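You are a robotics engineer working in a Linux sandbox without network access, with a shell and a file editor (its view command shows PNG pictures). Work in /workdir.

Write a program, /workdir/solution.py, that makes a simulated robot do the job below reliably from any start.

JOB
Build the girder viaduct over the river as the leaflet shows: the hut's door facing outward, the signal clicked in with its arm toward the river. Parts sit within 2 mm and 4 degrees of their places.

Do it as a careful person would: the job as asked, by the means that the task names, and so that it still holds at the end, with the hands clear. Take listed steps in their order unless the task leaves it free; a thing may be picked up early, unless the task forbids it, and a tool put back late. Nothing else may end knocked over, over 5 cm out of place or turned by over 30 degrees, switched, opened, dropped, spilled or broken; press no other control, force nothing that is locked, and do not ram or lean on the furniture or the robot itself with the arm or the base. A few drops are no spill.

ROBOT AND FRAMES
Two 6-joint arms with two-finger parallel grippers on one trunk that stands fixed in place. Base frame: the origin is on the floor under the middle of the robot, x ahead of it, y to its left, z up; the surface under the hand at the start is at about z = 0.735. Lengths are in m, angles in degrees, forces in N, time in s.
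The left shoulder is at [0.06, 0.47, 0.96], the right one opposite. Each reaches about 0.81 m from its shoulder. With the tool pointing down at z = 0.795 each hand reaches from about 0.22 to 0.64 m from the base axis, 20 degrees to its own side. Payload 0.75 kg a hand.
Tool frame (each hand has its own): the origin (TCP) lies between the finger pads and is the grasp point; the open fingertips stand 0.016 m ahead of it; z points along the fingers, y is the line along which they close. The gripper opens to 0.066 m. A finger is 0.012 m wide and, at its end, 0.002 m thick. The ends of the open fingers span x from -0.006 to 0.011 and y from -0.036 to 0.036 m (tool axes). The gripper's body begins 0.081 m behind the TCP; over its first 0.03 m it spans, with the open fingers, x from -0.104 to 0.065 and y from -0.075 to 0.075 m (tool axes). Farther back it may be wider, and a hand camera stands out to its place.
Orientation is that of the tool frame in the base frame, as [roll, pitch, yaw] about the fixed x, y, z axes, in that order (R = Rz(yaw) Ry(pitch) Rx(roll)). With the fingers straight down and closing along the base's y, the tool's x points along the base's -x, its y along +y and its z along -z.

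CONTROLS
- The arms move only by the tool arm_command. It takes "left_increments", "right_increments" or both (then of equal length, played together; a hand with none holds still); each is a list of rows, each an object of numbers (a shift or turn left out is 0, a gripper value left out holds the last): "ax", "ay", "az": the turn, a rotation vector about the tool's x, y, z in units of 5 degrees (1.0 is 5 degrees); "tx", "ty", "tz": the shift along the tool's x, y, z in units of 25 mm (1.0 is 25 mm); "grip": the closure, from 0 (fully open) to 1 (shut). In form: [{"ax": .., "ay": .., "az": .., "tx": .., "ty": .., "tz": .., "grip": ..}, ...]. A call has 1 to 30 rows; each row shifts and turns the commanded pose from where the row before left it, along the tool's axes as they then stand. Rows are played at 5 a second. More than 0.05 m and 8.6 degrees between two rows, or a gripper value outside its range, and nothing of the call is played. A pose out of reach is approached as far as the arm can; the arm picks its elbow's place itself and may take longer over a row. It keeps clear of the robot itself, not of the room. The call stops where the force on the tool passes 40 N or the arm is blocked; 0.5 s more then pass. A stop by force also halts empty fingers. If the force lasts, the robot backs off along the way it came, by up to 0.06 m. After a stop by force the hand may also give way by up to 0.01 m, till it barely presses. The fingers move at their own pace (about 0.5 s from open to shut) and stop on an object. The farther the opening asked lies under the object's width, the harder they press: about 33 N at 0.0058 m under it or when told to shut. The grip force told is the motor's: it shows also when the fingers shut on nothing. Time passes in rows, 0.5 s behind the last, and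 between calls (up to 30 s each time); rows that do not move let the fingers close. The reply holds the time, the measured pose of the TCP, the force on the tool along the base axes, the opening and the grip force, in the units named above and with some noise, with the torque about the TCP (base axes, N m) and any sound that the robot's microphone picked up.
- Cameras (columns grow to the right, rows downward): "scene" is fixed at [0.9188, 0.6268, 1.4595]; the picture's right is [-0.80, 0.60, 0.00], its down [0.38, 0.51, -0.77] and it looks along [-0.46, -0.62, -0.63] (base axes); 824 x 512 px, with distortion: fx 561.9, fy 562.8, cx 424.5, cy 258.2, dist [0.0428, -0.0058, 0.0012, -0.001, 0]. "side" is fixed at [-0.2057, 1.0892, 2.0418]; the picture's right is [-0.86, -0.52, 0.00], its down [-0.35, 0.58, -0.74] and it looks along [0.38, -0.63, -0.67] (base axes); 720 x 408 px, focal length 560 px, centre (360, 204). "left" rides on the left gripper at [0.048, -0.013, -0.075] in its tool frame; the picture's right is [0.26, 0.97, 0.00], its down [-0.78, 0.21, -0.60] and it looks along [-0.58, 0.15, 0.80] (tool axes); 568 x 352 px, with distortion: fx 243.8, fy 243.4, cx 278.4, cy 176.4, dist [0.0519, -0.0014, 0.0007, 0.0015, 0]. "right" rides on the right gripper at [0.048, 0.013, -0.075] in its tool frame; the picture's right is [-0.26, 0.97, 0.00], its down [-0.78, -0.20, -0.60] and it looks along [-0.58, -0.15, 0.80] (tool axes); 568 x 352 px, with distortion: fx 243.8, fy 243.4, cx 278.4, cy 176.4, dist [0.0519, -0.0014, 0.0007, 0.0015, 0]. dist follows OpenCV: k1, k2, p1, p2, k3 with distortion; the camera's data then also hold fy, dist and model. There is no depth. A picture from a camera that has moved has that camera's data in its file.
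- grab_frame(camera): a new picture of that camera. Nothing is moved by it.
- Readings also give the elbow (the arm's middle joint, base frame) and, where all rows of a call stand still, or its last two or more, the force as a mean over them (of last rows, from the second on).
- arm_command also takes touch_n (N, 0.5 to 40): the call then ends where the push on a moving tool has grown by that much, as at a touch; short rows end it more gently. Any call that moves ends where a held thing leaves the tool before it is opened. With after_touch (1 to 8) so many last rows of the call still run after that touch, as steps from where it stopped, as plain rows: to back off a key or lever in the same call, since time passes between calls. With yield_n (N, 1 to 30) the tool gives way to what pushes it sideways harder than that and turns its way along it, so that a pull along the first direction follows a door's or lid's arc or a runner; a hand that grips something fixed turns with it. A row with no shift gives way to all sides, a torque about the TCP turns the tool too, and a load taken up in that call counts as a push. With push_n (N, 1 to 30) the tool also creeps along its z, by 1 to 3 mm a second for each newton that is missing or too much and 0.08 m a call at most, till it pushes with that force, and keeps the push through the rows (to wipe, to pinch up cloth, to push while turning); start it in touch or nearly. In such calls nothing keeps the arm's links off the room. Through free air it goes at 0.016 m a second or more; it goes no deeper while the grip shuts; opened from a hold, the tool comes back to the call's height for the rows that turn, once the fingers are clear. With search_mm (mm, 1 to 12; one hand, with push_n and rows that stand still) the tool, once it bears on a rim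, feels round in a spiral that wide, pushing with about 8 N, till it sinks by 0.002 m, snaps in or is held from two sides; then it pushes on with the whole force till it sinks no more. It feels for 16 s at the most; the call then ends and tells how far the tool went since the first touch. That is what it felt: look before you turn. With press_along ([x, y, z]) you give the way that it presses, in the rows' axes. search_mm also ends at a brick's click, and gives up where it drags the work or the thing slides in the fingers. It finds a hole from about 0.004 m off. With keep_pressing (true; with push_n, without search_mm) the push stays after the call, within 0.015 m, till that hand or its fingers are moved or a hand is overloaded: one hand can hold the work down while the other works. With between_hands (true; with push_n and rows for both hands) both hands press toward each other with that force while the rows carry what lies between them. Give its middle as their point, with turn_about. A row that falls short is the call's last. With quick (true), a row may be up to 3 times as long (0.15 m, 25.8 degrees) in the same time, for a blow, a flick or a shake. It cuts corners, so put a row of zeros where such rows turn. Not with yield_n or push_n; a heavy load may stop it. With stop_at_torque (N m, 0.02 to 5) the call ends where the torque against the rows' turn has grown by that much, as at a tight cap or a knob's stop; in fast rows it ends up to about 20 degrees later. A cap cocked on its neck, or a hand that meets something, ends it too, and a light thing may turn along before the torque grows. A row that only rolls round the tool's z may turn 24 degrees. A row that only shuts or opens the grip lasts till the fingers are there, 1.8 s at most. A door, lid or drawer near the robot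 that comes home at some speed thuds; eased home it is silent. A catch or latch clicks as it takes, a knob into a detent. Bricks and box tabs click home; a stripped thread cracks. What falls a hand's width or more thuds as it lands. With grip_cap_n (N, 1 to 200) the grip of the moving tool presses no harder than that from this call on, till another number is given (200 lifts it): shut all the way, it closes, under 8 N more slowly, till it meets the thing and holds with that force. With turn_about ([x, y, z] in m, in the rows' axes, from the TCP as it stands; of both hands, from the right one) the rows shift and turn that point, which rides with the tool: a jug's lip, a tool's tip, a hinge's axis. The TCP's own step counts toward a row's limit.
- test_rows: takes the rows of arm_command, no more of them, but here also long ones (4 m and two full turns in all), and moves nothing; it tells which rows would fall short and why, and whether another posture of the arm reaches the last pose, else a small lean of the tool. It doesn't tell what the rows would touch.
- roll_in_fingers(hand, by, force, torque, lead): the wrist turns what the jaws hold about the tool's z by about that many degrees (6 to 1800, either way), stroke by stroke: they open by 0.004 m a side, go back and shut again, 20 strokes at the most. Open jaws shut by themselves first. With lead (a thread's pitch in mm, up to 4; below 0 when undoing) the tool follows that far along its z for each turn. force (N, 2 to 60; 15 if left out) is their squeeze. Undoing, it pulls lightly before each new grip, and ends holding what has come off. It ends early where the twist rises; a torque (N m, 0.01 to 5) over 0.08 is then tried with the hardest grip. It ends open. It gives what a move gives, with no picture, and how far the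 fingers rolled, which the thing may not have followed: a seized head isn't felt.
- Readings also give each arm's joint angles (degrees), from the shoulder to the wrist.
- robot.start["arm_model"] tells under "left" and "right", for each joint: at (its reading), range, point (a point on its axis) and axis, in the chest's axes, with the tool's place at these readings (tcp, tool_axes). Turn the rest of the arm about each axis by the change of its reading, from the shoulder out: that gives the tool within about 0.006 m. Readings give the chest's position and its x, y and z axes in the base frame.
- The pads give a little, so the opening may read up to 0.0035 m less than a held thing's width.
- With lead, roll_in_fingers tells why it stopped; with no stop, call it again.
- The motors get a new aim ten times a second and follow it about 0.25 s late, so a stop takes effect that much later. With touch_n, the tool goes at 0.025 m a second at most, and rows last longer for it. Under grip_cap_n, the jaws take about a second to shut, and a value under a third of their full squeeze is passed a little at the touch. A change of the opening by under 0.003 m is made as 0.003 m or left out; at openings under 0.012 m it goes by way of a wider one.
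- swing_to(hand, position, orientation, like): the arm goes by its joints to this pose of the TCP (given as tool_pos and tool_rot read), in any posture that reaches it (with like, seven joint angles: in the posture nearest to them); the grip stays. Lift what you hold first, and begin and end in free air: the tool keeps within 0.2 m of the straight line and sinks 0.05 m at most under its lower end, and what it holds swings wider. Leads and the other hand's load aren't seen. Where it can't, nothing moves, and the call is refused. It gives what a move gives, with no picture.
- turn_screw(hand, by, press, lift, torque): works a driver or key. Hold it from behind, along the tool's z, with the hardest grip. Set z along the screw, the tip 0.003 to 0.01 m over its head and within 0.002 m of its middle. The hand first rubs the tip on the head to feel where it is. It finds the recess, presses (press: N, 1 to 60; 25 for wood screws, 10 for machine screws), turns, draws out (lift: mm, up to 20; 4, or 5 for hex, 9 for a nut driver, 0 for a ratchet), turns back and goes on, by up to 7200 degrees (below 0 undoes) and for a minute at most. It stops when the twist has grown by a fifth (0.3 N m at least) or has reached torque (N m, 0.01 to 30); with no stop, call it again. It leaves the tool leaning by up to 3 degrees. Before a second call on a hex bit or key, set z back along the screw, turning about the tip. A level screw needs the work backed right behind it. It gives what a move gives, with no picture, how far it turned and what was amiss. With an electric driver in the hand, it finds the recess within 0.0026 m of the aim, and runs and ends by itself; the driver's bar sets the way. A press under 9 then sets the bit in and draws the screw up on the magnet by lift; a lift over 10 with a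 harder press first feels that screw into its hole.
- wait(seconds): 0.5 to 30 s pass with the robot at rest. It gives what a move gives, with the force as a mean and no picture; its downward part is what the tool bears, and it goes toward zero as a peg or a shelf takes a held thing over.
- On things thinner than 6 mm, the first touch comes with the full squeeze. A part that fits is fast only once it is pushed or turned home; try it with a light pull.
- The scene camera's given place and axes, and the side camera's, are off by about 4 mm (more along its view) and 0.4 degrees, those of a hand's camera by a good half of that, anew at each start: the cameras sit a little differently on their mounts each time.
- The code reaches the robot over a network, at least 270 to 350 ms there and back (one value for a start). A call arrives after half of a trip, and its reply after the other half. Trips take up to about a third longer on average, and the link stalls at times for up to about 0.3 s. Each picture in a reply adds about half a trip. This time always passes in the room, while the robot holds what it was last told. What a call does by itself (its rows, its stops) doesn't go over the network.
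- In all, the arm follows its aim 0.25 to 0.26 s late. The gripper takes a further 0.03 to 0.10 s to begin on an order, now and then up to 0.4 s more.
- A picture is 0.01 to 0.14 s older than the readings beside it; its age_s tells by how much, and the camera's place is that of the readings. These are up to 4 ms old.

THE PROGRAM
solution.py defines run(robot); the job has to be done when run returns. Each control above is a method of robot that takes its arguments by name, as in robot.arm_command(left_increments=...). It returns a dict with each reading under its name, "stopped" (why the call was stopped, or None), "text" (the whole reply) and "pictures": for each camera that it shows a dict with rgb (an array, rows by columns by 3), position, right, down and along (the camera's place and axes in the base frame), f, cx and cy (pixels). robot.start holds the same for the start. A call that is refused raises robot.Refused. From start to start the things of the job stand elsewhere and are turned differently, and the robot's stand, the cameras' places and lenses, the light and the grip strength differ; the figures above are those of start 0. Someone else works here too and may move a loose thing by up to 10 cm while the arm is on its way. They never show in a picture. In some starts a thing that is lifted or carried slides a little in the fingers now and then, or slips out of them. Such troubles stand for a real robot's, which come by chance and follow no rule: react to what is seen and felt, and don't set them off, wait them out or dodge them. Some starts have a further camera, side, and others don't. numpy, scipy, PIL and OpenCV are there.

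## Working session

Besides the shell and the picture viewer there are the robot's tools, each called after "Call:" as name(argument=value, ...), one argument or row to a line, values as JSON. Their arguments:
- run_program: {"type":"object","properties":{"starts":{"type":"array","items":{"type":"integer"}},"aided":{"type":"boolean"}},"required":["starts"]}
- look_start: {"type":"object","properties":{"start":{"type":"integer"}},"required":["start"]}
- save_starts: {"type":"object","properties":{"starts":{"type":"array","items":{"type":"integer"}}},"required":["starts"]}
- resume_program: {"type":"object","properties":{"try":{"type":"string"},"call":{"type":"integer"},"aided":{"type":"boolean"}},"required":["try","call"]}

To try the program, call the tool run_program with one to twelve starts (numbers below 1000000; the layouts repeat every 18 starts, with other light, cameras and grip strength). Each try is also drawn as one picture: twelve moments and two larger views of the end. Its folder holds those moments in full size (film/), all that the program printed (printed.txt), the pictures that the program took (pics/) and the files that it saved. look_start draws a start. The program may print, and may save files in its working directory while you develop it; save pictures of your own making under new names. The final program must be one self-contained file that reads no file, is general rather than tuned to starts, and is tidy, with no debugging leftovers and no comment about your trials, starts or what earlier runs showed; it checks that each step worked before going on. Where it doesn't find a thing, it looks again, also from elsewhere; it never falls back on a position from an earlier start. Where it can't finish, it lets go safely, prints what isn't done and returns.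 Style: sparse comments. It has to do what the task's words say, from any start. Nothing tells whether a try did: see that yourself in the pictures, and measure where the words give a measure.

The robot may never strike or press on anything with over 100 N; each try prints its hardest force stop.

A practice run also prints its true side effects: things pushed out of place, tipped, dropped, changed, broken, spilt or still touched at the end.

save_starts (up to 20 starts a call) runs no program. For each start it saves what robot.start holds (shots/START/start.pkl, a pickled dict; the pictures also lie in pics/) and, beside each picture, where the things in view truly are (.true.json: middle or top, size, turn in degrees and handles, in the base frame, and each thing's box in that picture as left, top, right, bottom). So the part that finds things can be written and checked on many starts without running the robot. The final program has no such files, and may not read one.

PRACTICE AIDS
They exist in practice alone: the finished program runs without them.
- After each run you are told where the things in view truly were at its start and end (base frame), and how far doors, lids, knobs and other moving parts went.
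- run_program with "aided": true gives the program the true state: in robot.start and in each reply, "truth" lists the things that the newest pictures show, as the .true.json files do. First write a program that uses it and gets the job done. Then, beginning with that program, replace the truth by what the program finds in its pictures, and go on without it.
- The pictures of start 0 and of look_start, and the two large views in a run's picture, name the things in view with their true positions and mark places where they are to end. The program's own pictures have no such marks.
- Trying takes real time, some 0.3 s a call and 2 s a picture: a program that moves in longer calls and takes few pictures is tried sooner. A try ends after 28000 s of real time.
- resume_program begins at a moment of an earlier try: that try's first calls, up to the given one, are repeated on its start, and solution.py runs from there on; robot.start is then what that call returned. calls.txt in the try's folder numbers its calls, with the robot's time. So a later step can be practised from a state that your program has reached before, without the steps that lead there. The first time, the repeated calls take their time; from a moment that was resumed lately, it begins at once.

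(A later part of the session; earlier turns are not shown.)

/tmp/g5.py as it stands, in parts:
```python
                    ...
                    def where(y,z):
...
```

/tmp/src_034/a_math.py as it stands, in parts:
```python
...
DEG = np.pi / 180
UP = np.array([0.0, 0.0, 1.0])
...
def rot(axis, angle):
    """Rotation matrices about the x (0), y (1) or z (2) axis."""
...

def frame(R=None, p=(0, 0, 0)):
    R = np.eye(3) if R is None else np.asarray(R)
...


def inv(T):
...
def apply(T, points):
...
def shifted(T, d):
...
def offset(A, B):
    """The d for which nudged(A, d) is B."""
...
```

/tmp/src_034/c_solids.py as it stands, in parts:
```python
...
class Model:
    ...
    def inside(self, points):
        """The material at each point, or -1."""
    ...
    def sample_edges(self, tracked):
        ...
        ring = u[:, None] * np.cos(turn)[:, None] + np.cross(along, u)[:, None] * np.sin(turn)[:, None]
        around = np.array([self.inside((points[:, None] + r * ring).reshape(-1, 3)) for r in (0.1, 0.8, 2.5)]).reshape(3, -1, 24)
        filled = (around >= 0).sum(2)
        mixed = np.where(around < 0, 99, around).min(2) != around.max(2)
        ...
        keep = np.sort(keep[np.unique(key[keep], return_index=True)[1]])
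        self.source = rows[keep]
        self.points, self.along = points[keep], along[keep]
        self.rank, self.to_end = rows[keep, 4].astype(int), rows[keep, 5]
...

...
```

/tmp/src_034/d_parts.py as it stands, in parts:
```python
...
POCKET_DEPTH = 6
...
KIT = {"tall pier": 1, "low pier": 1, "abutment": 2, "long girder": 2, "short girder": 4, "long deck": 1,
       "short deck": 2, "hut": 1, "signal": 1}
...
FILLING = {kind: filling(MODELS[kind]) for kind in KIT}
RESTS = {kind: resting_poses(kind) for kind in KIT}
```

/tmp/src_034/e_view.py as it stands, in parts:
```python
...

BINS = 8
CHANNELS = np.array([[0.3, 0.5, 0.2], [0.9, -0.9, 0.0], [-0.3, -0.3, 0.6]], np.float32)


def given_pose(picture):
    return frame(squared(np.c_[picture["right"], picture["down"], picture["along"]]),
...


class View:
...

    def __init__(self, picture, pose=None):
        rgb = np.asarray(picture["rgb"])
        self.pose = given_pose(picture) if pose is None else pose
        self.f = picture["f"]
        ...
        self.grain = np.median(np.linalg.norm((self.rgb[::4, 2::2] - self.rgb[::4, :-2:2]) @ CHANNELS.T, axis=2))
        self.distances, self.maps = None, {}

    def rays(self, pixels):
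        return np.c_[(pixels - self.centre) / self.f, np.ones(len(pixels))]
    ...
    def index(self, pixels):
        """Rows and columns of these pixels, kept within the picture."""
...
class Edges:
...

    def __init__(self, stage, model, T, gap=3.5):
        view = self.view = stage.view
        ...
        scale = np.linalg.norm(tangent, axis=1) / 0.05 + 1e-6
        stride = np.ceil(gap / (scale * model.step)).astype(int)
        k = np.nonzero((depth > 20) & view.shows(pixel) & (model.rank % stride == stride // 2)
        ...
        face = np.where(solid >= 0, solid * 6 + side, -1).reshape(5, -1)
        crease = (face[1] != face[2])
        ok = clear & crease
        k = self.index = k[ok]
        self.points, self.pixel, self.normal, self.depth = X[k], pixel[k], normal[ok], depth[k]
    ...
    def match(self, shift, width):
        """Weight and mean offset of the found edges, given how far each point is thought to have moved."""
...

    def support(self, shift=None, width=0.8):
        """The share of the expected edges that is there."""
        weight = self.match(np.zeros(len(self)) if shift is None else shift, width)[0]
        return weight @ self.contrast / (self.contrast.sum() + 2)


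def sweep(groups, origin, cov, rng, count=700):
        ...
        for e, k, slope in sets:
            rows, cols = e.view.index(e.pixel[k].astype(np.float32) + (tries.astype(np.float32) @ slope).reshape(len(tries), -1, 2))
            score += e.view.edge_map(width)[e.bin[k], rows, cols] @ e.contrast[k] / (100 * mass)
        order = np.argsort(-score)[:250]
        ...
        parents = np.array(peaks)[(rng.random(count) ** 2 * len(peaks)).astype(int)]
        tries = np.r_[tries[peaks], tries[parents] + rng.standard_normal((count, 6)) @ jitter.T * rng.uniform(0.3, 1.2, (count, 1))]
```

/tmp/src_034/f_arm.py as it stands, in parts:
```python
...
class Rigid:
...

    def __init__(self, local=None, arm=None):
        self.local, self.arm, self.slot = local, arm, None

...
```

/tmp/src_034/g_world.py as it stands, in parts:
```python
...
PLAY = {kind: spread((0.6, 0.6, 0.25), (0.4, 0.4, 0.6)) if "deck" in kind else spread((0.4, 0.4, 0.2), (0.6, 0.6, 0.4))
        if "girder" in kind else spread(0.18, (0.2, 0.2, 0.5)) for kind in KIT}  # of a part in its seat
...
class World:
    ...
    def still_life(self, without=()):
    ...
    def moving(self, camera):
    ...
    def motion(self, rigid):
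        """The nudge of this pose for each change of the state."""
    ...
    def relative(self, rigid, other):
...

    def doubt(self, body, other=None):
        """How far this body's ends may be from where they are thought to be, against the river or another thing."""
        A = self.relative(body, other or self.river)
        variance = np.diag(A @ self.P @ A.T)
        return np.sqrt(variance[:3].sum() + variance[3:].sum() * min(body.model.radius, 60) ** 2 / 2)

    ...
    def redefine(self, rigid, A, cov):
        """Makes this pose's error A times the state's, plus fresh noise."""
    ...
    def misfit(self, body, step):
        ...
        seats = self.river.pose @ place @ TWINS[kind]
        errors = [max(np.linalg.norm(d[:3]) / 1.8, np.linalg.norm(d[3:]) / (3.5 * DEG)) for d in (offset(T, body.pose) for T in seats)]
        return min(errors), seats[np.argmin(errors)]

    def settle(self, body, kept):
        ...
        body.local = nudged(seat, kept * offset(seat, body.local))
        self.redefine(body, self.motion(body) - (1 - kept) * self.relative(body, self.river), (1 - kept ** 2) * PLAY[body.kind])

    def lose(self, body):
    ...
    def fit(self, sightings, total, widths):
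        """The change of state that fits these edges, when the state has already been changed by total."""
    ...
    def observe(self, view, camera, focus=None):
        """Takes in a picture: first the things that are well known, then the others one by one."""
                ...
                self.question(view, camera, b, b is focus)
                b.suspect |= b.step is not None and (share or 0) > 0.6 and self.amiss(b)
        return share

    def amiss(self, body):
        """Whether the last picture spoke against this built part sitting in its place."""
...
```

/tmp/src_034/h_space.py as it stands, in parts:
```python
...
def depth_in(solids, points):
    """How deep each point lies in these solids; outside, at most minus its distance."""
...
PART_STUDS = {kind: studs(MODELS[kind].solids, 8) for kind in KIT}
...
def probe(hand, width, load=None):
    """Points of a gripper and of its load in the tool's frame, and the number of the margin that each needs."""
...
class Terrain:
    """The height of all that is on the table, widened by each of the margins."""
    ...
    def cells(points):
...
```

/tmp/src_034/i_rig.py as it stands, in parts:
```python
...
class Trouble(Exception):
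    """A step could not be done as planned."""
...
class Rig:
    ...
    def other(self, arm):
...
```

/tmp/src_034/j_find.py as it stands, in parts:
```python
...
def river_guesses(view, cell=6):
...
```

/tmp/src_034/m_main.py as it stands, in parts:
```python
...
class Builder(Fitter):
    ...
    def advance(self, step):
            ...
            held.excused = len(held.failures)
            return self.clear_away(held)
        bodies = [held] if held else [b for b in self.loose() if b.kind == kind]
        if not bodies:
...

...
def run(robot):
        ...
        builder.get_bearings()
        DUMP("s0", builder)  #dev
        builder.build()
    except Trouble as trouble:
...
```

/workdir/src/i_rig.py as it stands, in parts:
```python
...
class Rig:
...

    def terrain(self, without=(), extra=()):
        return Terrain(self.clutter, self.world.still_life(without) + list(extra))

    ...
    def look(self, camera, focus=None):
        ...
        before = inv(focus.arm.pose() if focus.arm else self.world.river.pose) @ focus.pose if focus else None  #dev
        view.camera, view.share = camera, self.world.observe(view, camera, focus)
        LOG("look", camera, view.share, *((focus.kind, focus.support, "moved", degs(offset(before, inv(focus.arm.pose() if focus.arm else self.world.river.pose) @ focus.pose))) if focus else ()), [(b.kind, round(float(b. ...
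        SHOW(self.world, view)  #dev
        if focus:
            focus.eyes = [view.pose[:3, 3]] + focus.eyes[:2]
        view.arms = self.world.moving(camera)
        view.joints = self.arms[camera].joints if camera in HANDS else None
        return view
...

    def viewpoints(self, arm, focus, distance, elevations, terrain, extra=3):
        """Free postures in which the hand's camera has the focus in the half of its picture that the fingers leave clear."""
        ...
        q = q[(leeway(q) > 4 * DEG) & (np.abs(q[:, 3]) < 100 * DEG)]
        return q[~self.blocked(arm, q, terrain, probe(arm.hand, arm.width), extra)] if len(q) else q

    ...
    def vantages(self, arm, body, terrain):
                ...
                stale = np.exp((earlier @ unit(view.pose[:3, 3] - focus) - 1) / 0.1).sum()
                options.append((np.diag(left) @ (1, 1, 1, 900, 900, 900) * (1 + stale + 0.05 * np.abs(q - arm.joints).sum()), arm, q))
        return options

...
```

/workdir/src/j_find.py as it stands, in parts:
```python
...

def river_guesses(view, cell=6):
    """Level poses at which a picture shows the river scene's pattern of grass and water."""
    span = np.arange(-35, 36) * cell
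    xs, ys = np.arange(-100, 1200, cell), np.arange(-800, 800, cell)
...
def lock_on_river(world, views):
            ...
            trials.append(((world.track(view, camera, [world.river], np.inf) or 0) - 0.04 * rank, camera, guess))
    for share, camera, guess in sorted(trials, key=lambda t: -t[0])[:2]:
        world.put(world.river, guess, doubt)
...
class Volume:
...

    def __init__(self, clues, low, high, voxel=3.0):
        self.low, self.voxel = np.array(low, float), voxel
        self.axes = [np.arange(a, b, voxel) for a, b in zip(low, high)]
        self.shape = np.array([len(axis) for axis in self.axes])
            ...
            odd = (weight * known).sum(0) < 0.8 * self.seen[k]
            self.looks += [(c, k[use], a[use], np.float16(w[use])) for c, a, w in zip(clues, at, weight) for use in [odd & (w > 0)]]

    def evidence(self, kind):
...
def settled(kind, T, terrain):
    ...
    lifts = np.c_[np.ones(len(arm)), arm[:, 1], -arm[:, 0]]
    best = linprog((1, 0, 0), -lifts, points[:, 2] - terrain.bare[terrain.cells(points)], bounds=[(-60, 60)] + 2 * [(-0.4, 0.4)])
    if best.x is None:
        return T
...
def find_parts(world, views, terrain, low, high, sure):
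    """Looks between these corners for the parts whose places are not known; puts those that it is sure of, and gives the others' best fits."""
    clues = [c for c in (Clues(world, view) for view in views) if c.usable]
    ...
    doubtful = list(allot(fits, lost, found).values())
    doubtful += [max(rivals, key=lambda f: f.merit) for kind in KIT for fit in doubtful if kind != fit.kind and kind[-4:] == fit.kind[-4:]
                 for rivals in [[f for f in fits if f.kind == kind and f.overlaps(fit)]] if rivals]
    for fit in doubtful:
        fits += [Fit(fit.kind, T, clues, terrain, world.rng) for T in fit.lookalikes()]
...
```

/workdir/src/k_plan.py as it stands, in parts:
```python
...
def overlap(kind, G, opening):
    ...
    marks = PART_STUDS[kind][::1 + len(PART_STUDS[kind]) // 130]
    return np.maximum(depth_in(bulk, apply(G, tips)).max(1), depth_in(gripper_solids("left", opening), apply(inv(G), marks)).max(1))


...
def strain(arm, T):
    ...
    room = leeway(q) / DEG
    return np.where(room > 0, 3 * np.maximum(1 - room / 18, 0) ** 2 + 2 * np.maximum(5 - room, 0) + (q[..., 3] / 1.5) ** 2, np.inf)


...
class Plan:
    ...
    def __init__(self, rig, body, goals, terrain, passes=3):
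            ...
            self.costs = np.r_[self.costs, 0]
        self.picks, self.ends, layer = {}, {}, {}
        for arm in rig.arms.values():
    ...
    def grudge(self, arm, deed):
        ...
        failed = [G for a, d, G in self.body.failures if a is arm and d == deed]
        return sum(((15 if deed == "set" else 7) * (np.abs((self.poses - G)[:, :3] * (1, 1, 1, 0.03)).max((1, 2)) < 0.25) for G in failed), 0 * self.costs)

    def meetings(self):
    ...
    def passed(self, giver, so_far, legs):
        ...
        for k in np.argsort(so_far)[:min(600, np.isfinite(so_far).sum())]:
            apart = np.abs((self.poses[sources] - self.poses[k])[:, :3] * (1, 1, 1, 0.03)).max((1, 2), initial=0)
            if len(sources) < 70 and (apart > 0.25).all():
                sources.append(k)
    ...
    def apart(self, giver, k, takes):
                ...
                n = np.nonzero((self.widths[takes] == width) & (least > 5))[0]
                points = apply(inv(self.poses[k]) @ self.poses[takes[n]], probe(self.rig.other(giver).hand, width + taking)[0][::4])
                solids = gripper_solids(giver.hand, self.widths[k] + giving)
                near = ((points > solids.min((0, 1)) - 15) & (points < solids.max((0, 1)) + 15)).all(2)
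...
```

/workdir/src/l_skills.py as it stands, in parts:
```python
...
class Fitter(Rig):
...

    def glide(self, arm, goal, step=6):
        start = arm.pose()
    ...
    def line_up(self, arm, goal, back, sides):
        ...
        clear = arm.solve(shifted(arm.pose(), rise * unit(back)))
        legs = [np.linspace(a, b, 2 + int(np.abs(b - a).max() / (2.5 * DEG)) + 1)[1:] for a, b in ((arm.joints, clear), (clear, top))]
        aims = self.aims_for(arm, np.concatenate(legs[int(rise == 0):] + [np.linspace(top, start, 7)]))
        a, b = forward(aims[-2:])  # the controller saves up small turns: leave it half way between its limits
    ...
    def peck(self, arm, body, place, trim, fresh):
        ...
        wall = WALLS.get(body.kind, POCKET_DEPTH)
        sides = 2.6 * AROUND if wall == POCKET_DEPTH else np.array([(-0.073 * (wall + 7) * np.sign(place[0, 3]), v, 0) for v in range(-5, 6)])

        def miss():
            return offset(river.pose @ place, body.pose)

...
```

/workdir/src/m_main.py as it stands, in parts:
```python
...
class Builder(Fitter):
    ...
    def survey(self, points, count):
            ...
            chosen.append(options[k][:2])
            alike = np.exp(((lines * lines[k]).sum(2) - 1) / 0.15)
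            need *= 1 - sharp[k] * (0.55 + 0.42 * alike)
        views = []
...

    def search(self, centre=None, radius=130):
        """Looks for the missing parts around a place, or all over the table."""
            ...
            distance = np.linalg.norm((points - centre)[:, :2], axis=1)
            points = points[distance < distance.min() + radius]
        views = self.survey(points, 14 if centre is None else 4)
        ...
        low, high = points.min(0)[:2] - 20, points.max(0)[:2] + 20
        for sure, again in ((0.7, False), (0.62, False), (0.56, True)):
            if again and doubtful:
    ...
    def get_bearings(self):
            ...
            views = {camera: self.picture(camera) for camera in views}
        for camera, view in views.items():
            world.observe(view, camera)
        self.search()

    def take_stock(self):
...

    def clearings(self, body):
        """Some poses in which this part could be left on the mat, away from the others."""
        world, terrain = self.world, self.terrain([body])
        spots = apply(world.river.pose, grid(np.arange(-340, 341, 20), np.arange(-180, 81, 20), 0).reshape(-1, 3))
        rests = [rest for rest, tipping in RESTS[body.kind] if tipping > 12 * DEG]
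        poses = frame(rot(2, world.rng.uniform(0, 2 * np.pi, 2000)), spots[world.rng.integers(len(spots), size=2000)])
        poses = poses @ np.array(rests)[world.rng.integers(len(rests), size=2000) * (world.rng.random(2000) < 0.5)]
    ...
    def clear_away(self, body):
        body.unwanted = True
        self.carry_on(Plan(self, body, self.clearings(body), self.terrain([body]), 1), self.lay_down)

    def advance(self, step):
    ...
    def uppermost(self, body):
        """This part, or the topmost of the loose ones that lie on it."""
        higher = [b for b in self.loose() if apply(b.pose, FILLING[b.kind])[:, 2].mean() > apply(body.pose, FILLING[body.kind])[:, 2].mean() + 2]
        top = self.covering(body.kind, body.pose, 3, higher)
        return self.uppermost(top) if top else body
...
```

```bash
cd /workdir && cat > /tmp/edit1.py <<'E'
import sys
sys.path.insert(0,"dev")
from ed import sub
sub("a_math.py",'''def frame(R=None, p=(0, 0, 0)):''','''def frame(R, p=(0, 0, 0)):''')
sub("c_solids.py",'''        self.source = rows[keep]
''','')
sub("c_solids.py",'''        around = np.array([self.inside((points[:, None] + r * ring).reshape(-1, 3)) for r in (0.1, 0.8, 2.5)]).reshape(3, -1, 24)
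''','''        around = np.array([self.inside((points[:, None] + r * ring).reshape(-1, 3)).reshape(-1, 24) for r in (0.1, 0.8, 2.5)])
''')
sub("e_view.py",'''    def __init__(self, picture, pose=None):''','''    def __init__(self, picture):''')
sub("e_view.py",'''given_pose(picture) if pose is None else pose''','''given_pose(picture)''')
sub("e_view.py",'''        self.distances, self.maps = None, {}
''','''        self.distances, self.maps = None, {}
        self.camera, self.joints, self.arms = None, None, []  # what took it, and how the arms stood then
''')
sub("e_view.py",'''    def __init__(self, stage, model, T, gap=3.5):''','''    def __init__(self, stage, model, T):''')
sub("e_view.py",'''np.ceil(gap / (scale''','''np.ceil(SPACING / (scale''')
sub("e_view.py",'''BINS = 8
''','''BINS = 8  # of edge directions
SPACING = 3.5  # pixels between the points on an edge
''')
sub("e_view.py",'''        crease = (face[1] != face[2])
        ok = clear & crease
''','''        ok = clear & (face[1] != face[2])
''')
sub("e_view.py",'''    def support(self, shift=None, width=0.8):
        """The share of the expected edges that is there."""
        weight = self.match(np.zeros(len(self)) if shift is None else shift, width)[0]
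        return weight @ self.contrast / (self.contrast.sum() + 2)
''','''    def support(self, shift):
        """The share of the expected edges that is there."""
        return self.match(shift, 0.8)[0] @ self.contrast / (self.contrast.sum() + 2)
''')
sub("e_view.py",'''            rows, cols = e.view.index(e.pixel[k].astype(np.float32) + (tries.astype(np.float32) @ slope).reshape(len(tries), -1, 2))
''','''            rows, cols = e.view.index(np.float32(e.pixel[k]) + (np.float32(tries) @ slope).reshape(len(tries), -1, 2))
''')
sub("e_view.py",'''        tries = np.r_[tries[peaks], tries[parents] + rng.standard_normal((count, 6)) @ jitter.T * rng.uniform(0.3, 1.2, (count, 1))]
''','''        steps = rng.standard_normal((count, 6)) @ jitter.T * rng.uniform(0.3, 1.2, (count, 1))
        tries = np.r_[tries[peaks], tries[parents] + steps]
''')
sub("f_arm.py",'''    def __init__(self, local=None, arm=None):
        self.local, self.arm, self.slot''','''    def __init__(self, local, arm=None):
        self.local, self.arm, self.slot''')
sub("g_world.py",'''    def doubt(self, body, other=None):
        """How far this body's ends may be from where they are thought to be, against the river or another thing."""
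        A = self.relative(body, other or self.river)
''','''    def doubt(self, body):
        """How far this body's ends may be from where they are thought to be, against the river scene."""
        A = self.relative(body, self.river)
''')
sub("g_world.py",'''        errors = [max(np.linalg.norm(d[:3]) / 1.8, np.linalg.norm(d[3:]) / (3.5 * DEG)) for d in (offset(T, body.pose) for T in seats)]
''','''        offsets = [offset(T, body.pose) for T in seats]
        errors = [max(np.linalg.norm(d[:3]) / 1.8, np.linalg.norm(d[3:]) / (3.5 * DEG)) for d in offsets]
''')
sub("g_world.py",'''        self.redefine(body, self.motion(body) - (1 - kept) * self.relative(body, self.river), (1 - kept ** 2) * PLAY[body.kind])
''','''        A = self.motion(body) - (1 - kept) * self.relative(body, self.river)
        self.redefine(body, A, (1 - kept ** 2) * PLAY[body.kind])
''')
sub("i_rig.py",'''    def terrain(self, without=(), extra=()):
        return Terrain(self.clutter, self.world.still_life(without) + list(extra))''','''    def terrain(self, without=()):
        return Terrain(self.clutter, self.world.still_life(without))''')
sub("i_rig.py",'''        view.camera, view.share = camera, self.world.observe(view, camera, focus)
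        LOG("look", camera, view.share,''','''        self.world.observe(view, camera, focus)
        view.camera = camera  #dev
        LOG("look", camera, self.world.river.support or 0,''')
sub("i_rig.py",'''        view.arms = self.world.moving(camera)
''','''        view.camera, view.arms = camera, self.world.moving(camera)
''')
sub("g_world.py",'''self.amiss(b)
        return share
''','''self.amiss(b)
''')
sub("i_rig.py",'''elevations, terrain, extra=3):''','''elevations, terrain):''')
sub("i_rig.py",'''probe(arm.hand, arm.width), extra)] if''','''probe(arm.hand, arm.width), 3)] if''')
sub("i_rig.py",'''                options.append((np.diag(left) @ (1, 1, 1, 900, 900, 900) * (1 + stale + 0.05 * np.abs(q - arm.joints).sum()), arm, q))
''','''                effort = 0.05 * np.abs(q - arm.joints).sum()
                options.append((np.diag(left) @ (1, 1, 1, 900, 900, 900) * (1 + stale + effort), arm, q))
''')
sub("j_find.py",'''def river_guesses(view, cell=6):
    """Level poses at which a picture shows the river scene's pattern of grass and water."""
''','''def river_guesses(view):
    """Level poses at which a picture shows the river scene's pattern of grass and water."""
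    cell = 6
''')
sub("j_find.py",'''    for share, camera, guess in sorted(trials''','''    for _, camera, guess in sorted(trials''')
sub("j_find.py",'''    def __init__(self, clues, low, high, voxel=3.0):
        self.low, self.voxel = np.array(low, float), voxel
        self.axes = [np.arange(a, b, voxel) for a, b in zip(low, high)]''','''    voxel = 3.0

    def __init__(self, clues, low, high):
        self.low = np.array(low, float)
        self.axes = [np.arange(a, b, self.voxel) for a, b in zip(low, high)]''')
sub("j_find.py",'''            self.looks += [(c, k[use], a[use], np.float16(w[use])) for c, a, w in zip(clues, at, weight) for use in [odd & (w > 0)]]
''','''            for c, a, w in zip(clues, at, weight):
                use = odd & (w > 0)
                self.looks.append((c, k[use], a[use], np.float16(w[use])))
''')
sub("j_find.py",'''    best = linprog((1, 0, 0), -lifts, points[:, 2] - terrain.bare[terrain.cells(points)], bounds=[(-60, 60)] + 2 * [(-0.4, 0.4)])
''','''    gaps = points[:, 2] - terrain.bare[terrain.cells(points)]
    best = linprog((1, 0, 0), -lifts, gaps, bounds=[(-60, 60)] + 2 * [(-0.4, 0.4)])
''')
sub("j_find.py",'''    """Looks between these corners for the parts whose places are not known; puts those that it is sure of, and gives the others' best fits."""''',
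'''    """Looks for the missing parts between these corners; puts those that it is sure of and gives the others' best fits."""''')
sub("j_find.py",'''    doubtful += [max(rivals, key=lambda f: f.merit) for kind in KIT for fit in doubtful if kind != fit.kind and kind[-4:] == fit.kind[-4:]
                 for rivals in [[f for f in fits if f.kind == kind and f.overlaps(fit)]] if rivals]
''','''    for kind, fit in list(itertools.product(KIT, doubtful)):
        if kind != fit.kind and kind.split()[-1] == fit.kind.split()[-1]:
            rivals = [f for f in fits if f.kind == kind and f.overlaps(fit)]
            doubtful += sorted(rivals, key=lambda f: -f.merit)[:1]
''')
sub("k_plan.py",'''    return np.maximum(depth_in(bulk, apply(G, tips)).max(1), depth_in(gripper_solids("left", opening), apply(inv(G), marks)).max(1))
''','''    gripper = gripper_solids("left", opening)
    return np.maximum(depth_in(bulk, apply(G, tips)).max(1), depth_in(gripper, apply(inv(G), marks)).max(1))


def alike(grips, G):
    """Which of these grasps differ little from this one."""
    return np.abs((grips - G)[:, :3] * (1, 1, 1, 0.03)).max((1, 2), initial=0) < 0.25
''')
sub("k_plan.py",'''    return np.where(room > 0, 3 * np.maximum(1 - room / 18, 0) ** 2 + 2 * np.maximum(5 - room, 0) + (q[..., 3] / 1.5) ** 2, np.inf)
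''','''    cost = 3 * np.maximum(1 - room / 18, 0) ** 2 + 2 * np.maximum(5 - room, 0) + (q[..., 3] / 1.5) ** 2
    return np.where(room > 0, cost, np.inf)
''')
sub("k_plan.py",'''        self.picks, self.ends, layer = {}, {}, {}''','''        self.picks, layer = {}, {}''')
sub("k_plan.py",'''        return sum(((15 if deed == "set" else 7) * (np.abs((self.poses - G)[:, :3] * (1, 1, 1, 0.03)).max((1, 2)) < 0.25) for G in failed), 0 * self.costs)
''','''        return (15 if deed == "set" else 7) * sum((alike(self.poses, G) for G in failed), 0 * self.costs)
''')
sub("k_plan.py",'''            apart = np.abs((self.poses[sources] - self.poses[k])[:, :3] * (1, 1, 1, 0.03)).max((1, 2), initial=0)
            if len(sources) < 70 and (apart > 0.25).all():''','''            if len(sources) < 70 and not alike(self.poses[sources], self.poses[k]).any():''')
sub("k_plan.py",'''                points = apply(inv(self.poses[k]) @ self.poses[takes[n]], probe(self.rig.other(giver).hand, width + taking)[0][::4])
''','''                taker = probe(self.rig.other(giver).hand, width + taking)[0][::4]
                points = apply(inv(self.poses[k]) @ self.poses[takes[n]], taker)
''')
sub("i_rig.py",'''            alike = np.exp''','''            alike = np.exp''') if 0 else None
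sub("m_main.py",'''            alike = np.exp(((lines * lines[k]).sum(2) - 1) / 0.15)
            need *= 1 - sharp[k] * (0.55 + 0.42 * alike)''','''            parallel = np.exp(((lines * lines[k]).sum(2) - 1) / 0.15)
            need *= 1 - sharp[k] * (0.55 + 0.42 * parallel)''')
sub("l_skills.py",'''    def glide(self, arm, goal, step=6):''','''    def glide(self, arm, goal, step):''')
sub("l_skills.py",'''        legs = [np.linspace(a, b, 2 + int(np.abs(b - a).max() / (2.5 * DEG)) + 1)[1:] for a, b in ((arm.joints, clear), (clear, top))]
''','''        legs = [np.linspace(a, b, 3 + int(np.abs(b - a).max() / (2.5 * DEG)))[1:]
                for a, b in ((arm.joints, clear), (clear, top))]
''')
sub("l_skills.py",'''        sides = 2.6 * AROUND if wall == POCKET_DEPTH else np.array([(-0.073 * (wall + 7) * np.sign(place[0, 3]), v, 0) for v in range(-5, 6)])
''','''        sides = 2.6 * AROUND
        if body.kind in WALLS:
            sides = np.array([(-0.073 * (wall + 7) * np.sign(place[0, 3]), v, 0) for v in range(-5, 6)])
''')
sub("m_main.py",'''    def search(self, centre=None, radius=130):''','''    def search(self, centre=None):''')
sub("m_main.py",'''distance.min() + radius]''','''distance.min() + 130]''')
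sub("m_main.py",'''        for sure, again in ((0.7, False), (0.62, False), (0.56, True)):''','''        doubtful = []
        for sure, again in ((0.7, False), (0.62, False), (0.56, True)):''')
sub("m_main.py",'''        higher = [b for b in self.loose() if apply(b.pose, FILLING[b.kind])[:, 2].mean() > apply(body.pose, FILLING[body.kind])[:, 2].mean() + 2]
''','''        heights = {b: apply(b.pose, FILLING[b.kind])[:, 2].mean() for b in self.loose() + [body]}
        higher = [b for b in heights if heights[b] > heights[body] + 2]
''')
# the first look round belongs to the loop that tries again
sub("m_main.py",'''        for camera, view in views.items():
            world.observe(view, camera)
        self.search()
''','''        for camera, view in views.items():
            world.observe(view, camera)
''')
sub("m_main.py",'''    def clearings(self, body):
        """Some poses in which this part could be left on the mat, away from the others."""''','''    def clearings(self, body, rests):
        """Some poses in which this part could be left on the mat in one of these ways, away from the others."""''')
sub("m_main.py",'''        rests = [rest for rest, tipping in RESTS[body.kind] if tipping > 12 * DEG]
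''','')
sub("m_main.py",'''        self.carry_on(Plan(self, body, self.clearings(body), self.terrain([body]), 1), self.lay_down)
''','''        terrain = self.terrain([body])
        steady = [rest for rest, tipping in RESTS[body.kind] if tipping > 12 * DEG]
        plan = Plan(self, body, self.clearings(body, steady), terrain, 1)
        if body.arm and not plan.legs:  # then as it hangs under the hand
            hanging = frame(rot(0, np.pi)) @ body.local
            lowest = min(apply(hanging, PART_STUDS[body.kind])[:, 2].min(), -19)
            plan = Plan(self, body, self.clearings(body, [shifted(hanging, -lowest * UP)]), terrain, 0)
        self.carry_on(plan, self.lay_down)
''')
E
python /tmp/edit1.py && python dev/lint.py && cat dev/dry.py | head -40; sed -n 1,30p dev/ed.py
```

```text
unused names [('__len__', [561])]
undefined []
unread attrs []
2475 lines; >125: []
comments 56 docstrings 123
exec(open('/workdir/dev/lib.py').read())
class Rb: pass
def setup(s):
    r=Rb(); r.start=start_of(s); rig=Rig(r); w=rig.world
    R=frame(rot(2,-np.pi/2),(*RIV[s],744)); w.river.local=R; w.board.local=R
    stamp(rig.clutter,Model([(box((440,640),(-160,40),(-9,55)),'finger',False)]),R)
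    for t in truth(s):
        b=next((b for b in w.parts if b.kind==t['kind'] and b.local is None),None)
        if not b: continue
        yaw=(t['yaw']+(180 if b.kind=='abutment' else 0))*DEG
        if t['tilt']>30:
            up=(1,0,0); Rr=[T for T,a in RESTS[b.kind] if abs(T[2,0])>.9][0][:3,:3]
            # long axis (part z) horizontal, pointing away from the mat
            Rr=rot(2,yaw if b.kind!='hut' else yaw)@Rr
            y=Rr[:,1]; Rr=rot(2,yaw+np.pi/2-np.arctan2(y[1],y[0]))@Rr
        else: Rr=rot(2,yaw)
        b.local=frame(Rr,t['p']-Rr@(b.model.middle-(0,0,5 if b.kind=='signal' else 0)))
    return rig
def describe(p):
    out=[]
    for arm,k,air in p.legs:
        G=p.poses[k]; c=apply(G,PINCH[None])[0]
        out.append('%s w%.0f c%s'%(arm.hand[0].upper(),p.widths[k],np.round(c).astype(int).tolist()))
    if p.legs:
        a0,k0,_=p.legs[0]; T=p.end@G; out.append('lean %.0f/%.0f tilt %.0f cam%+.0f lee %.0f elb %.0f'%(np.linalg.norm(offset(p.picks[a0].tools[k0],p.body.pose@p.poses[k0])[3:])/DEG,np.linalg.norm(offset(p.end,p.goal)[3:])/DEG,np.arccos(-T[2,2])/DEG,48*T[2,0],leeway(arm.solve(T))/DEG,arm.solve(T)[2]/DEG))
    return ' > '.join(out)
if __name__=='__main__':
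  for s in map(int,sys.argv[1:]):
    rig=setup(s); w=rig.world; t0=time.time(); row=[]
    for kind,place in LEAFLET:
        goal=w.river.pose@place; t=time.time()
        C=[b for b in w.parts if b.kind==kind and b.step is None and b.local is not None]
        if not C: print(s,'no',kind); continue
        C.sort(key=lambda b:-(inv(w.river.pose)@b.pose)[0,3]*np.sign(place[0,3]))
        for b in C:
            p=Plan(rig,b,goal@TWINS[kind],rig.terrain([b]))
            if np.isfinite(p.cost): break
        row.append('%d:%.0f/%s'%(len(p.legs),p.cost,describe(p).split()[-1] if p.legs else ''))
        if p.cost>float(os.environ.get('V',1e5)): print(s,kind,place[:2,3],'from',(inv(w.river.pose)@b.pose)[:3,3].round(),'%.1f'%p.cost,describe(p),'%.1fs'%(time.time()-t),flush=True)
        b.local,b.step=goal,1
def sub(f,a,b,n=1):
    f="/workdir/src/"+f if "/" not in f else f
    s=open(f).read(); assert s.count(a)>=1,(f,a); assert n==0 or s.count(a)==n,(f,a,s.count(a)); open(f,"w").write(s.replace(a,b))
```

```bash
cd /workdir && cat > /tmp/edit2.py <<'E'
import sys
sys.path.insert(0,"dev")
from ed import sub
sub("m_main.py",'''            self.search()
            raise Trouble("no %s was in sight" % kind)
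''','''            self.search()
            DUMP("s0", self) if step == 0 else None  #dev
            if all(b.kind != kind for b in self.loose()):
                raise Trouble("no %s is in sight" % kind)
            return None
''')
sub("m_main.py",'''        DUMP("s0", builder)  #dev
''','')
sub("m_main.py",'''            return self.clear_away(held)
        bodies''','''            return self.clear_away(held)
        bodies''')
E
python /tmp/edit2.py && sed -n '/def advance/,/def uppermost/p' src/m_main.py && python dev/build.py && python dev/dry.py 3 2>&1 | tail -3
```

```text
    def advance(self, step):
        """Does the next thing that this step of the leaflet needs."""
        kind, place = LEAFLET[step]
        goals, held = self.world.river.pose @ place @ TWINS[kind], self.held()
        if held and (held.unwanted or held.kind != kind or len(held.failures) > 2 + held.excused):
            held.excused = len(held.failures)
            return self.clear_away(held)
        bodies = [held] if held else [b for b in self.loose() if b.kind == kind]
        if not bodies:
            self.search()
            DUMP("s0", self) if step == 0 else None  #dev
            if all(b.kind != kind for b in self.loose()):
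                raise Trouble("no %s is in sight" % kind)
            return None
        squatter = self.covering(kind, goals[0], 11, [b for b in self.loose() if not b.arm])
        if squatter and (held or squatter.kind != kind):
            return self.clear_away(held or self.uppermost(squatter))
        bodies.sort(key=lambda b: -(inv(self.world.river.pose) @ b.pose)[0, 3] * np.sign(place[0, 3]))
        plans = []
        for body in [squatter] if squatter else bodies:
            if all(plan.cost > PASS for plan in plans):
                plans.append(Plan(self, body, goals, self.terrain([body])))
        plan = min(plans, key=lambda p: p.cost)
        if not held and self.uppermost(plan.body) is not plan.body:
            return self.clear_away(self.uppermost(plan.body))
        if not plan.legs:
            return self.clear_away(held or self.hindrance(plan.body, goals))
        plan.body.unwanted = False
        self.carry_on(plan, lambda last: self.seat(last, step))
        DUMP("s%d" % (step + 1), self) if plan.body.step == step else None  #dev

    def uppermost(self, body):
2602 lines
3 1:0/61 1:2/49 2:16/111 1:0/61 1:1/47 1:5/65 1:1/59 1:1/65 1:0/49 1:2/48 1:0/52 2:14/92 1:0/54 1:0/103 2:12/101 18s
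```

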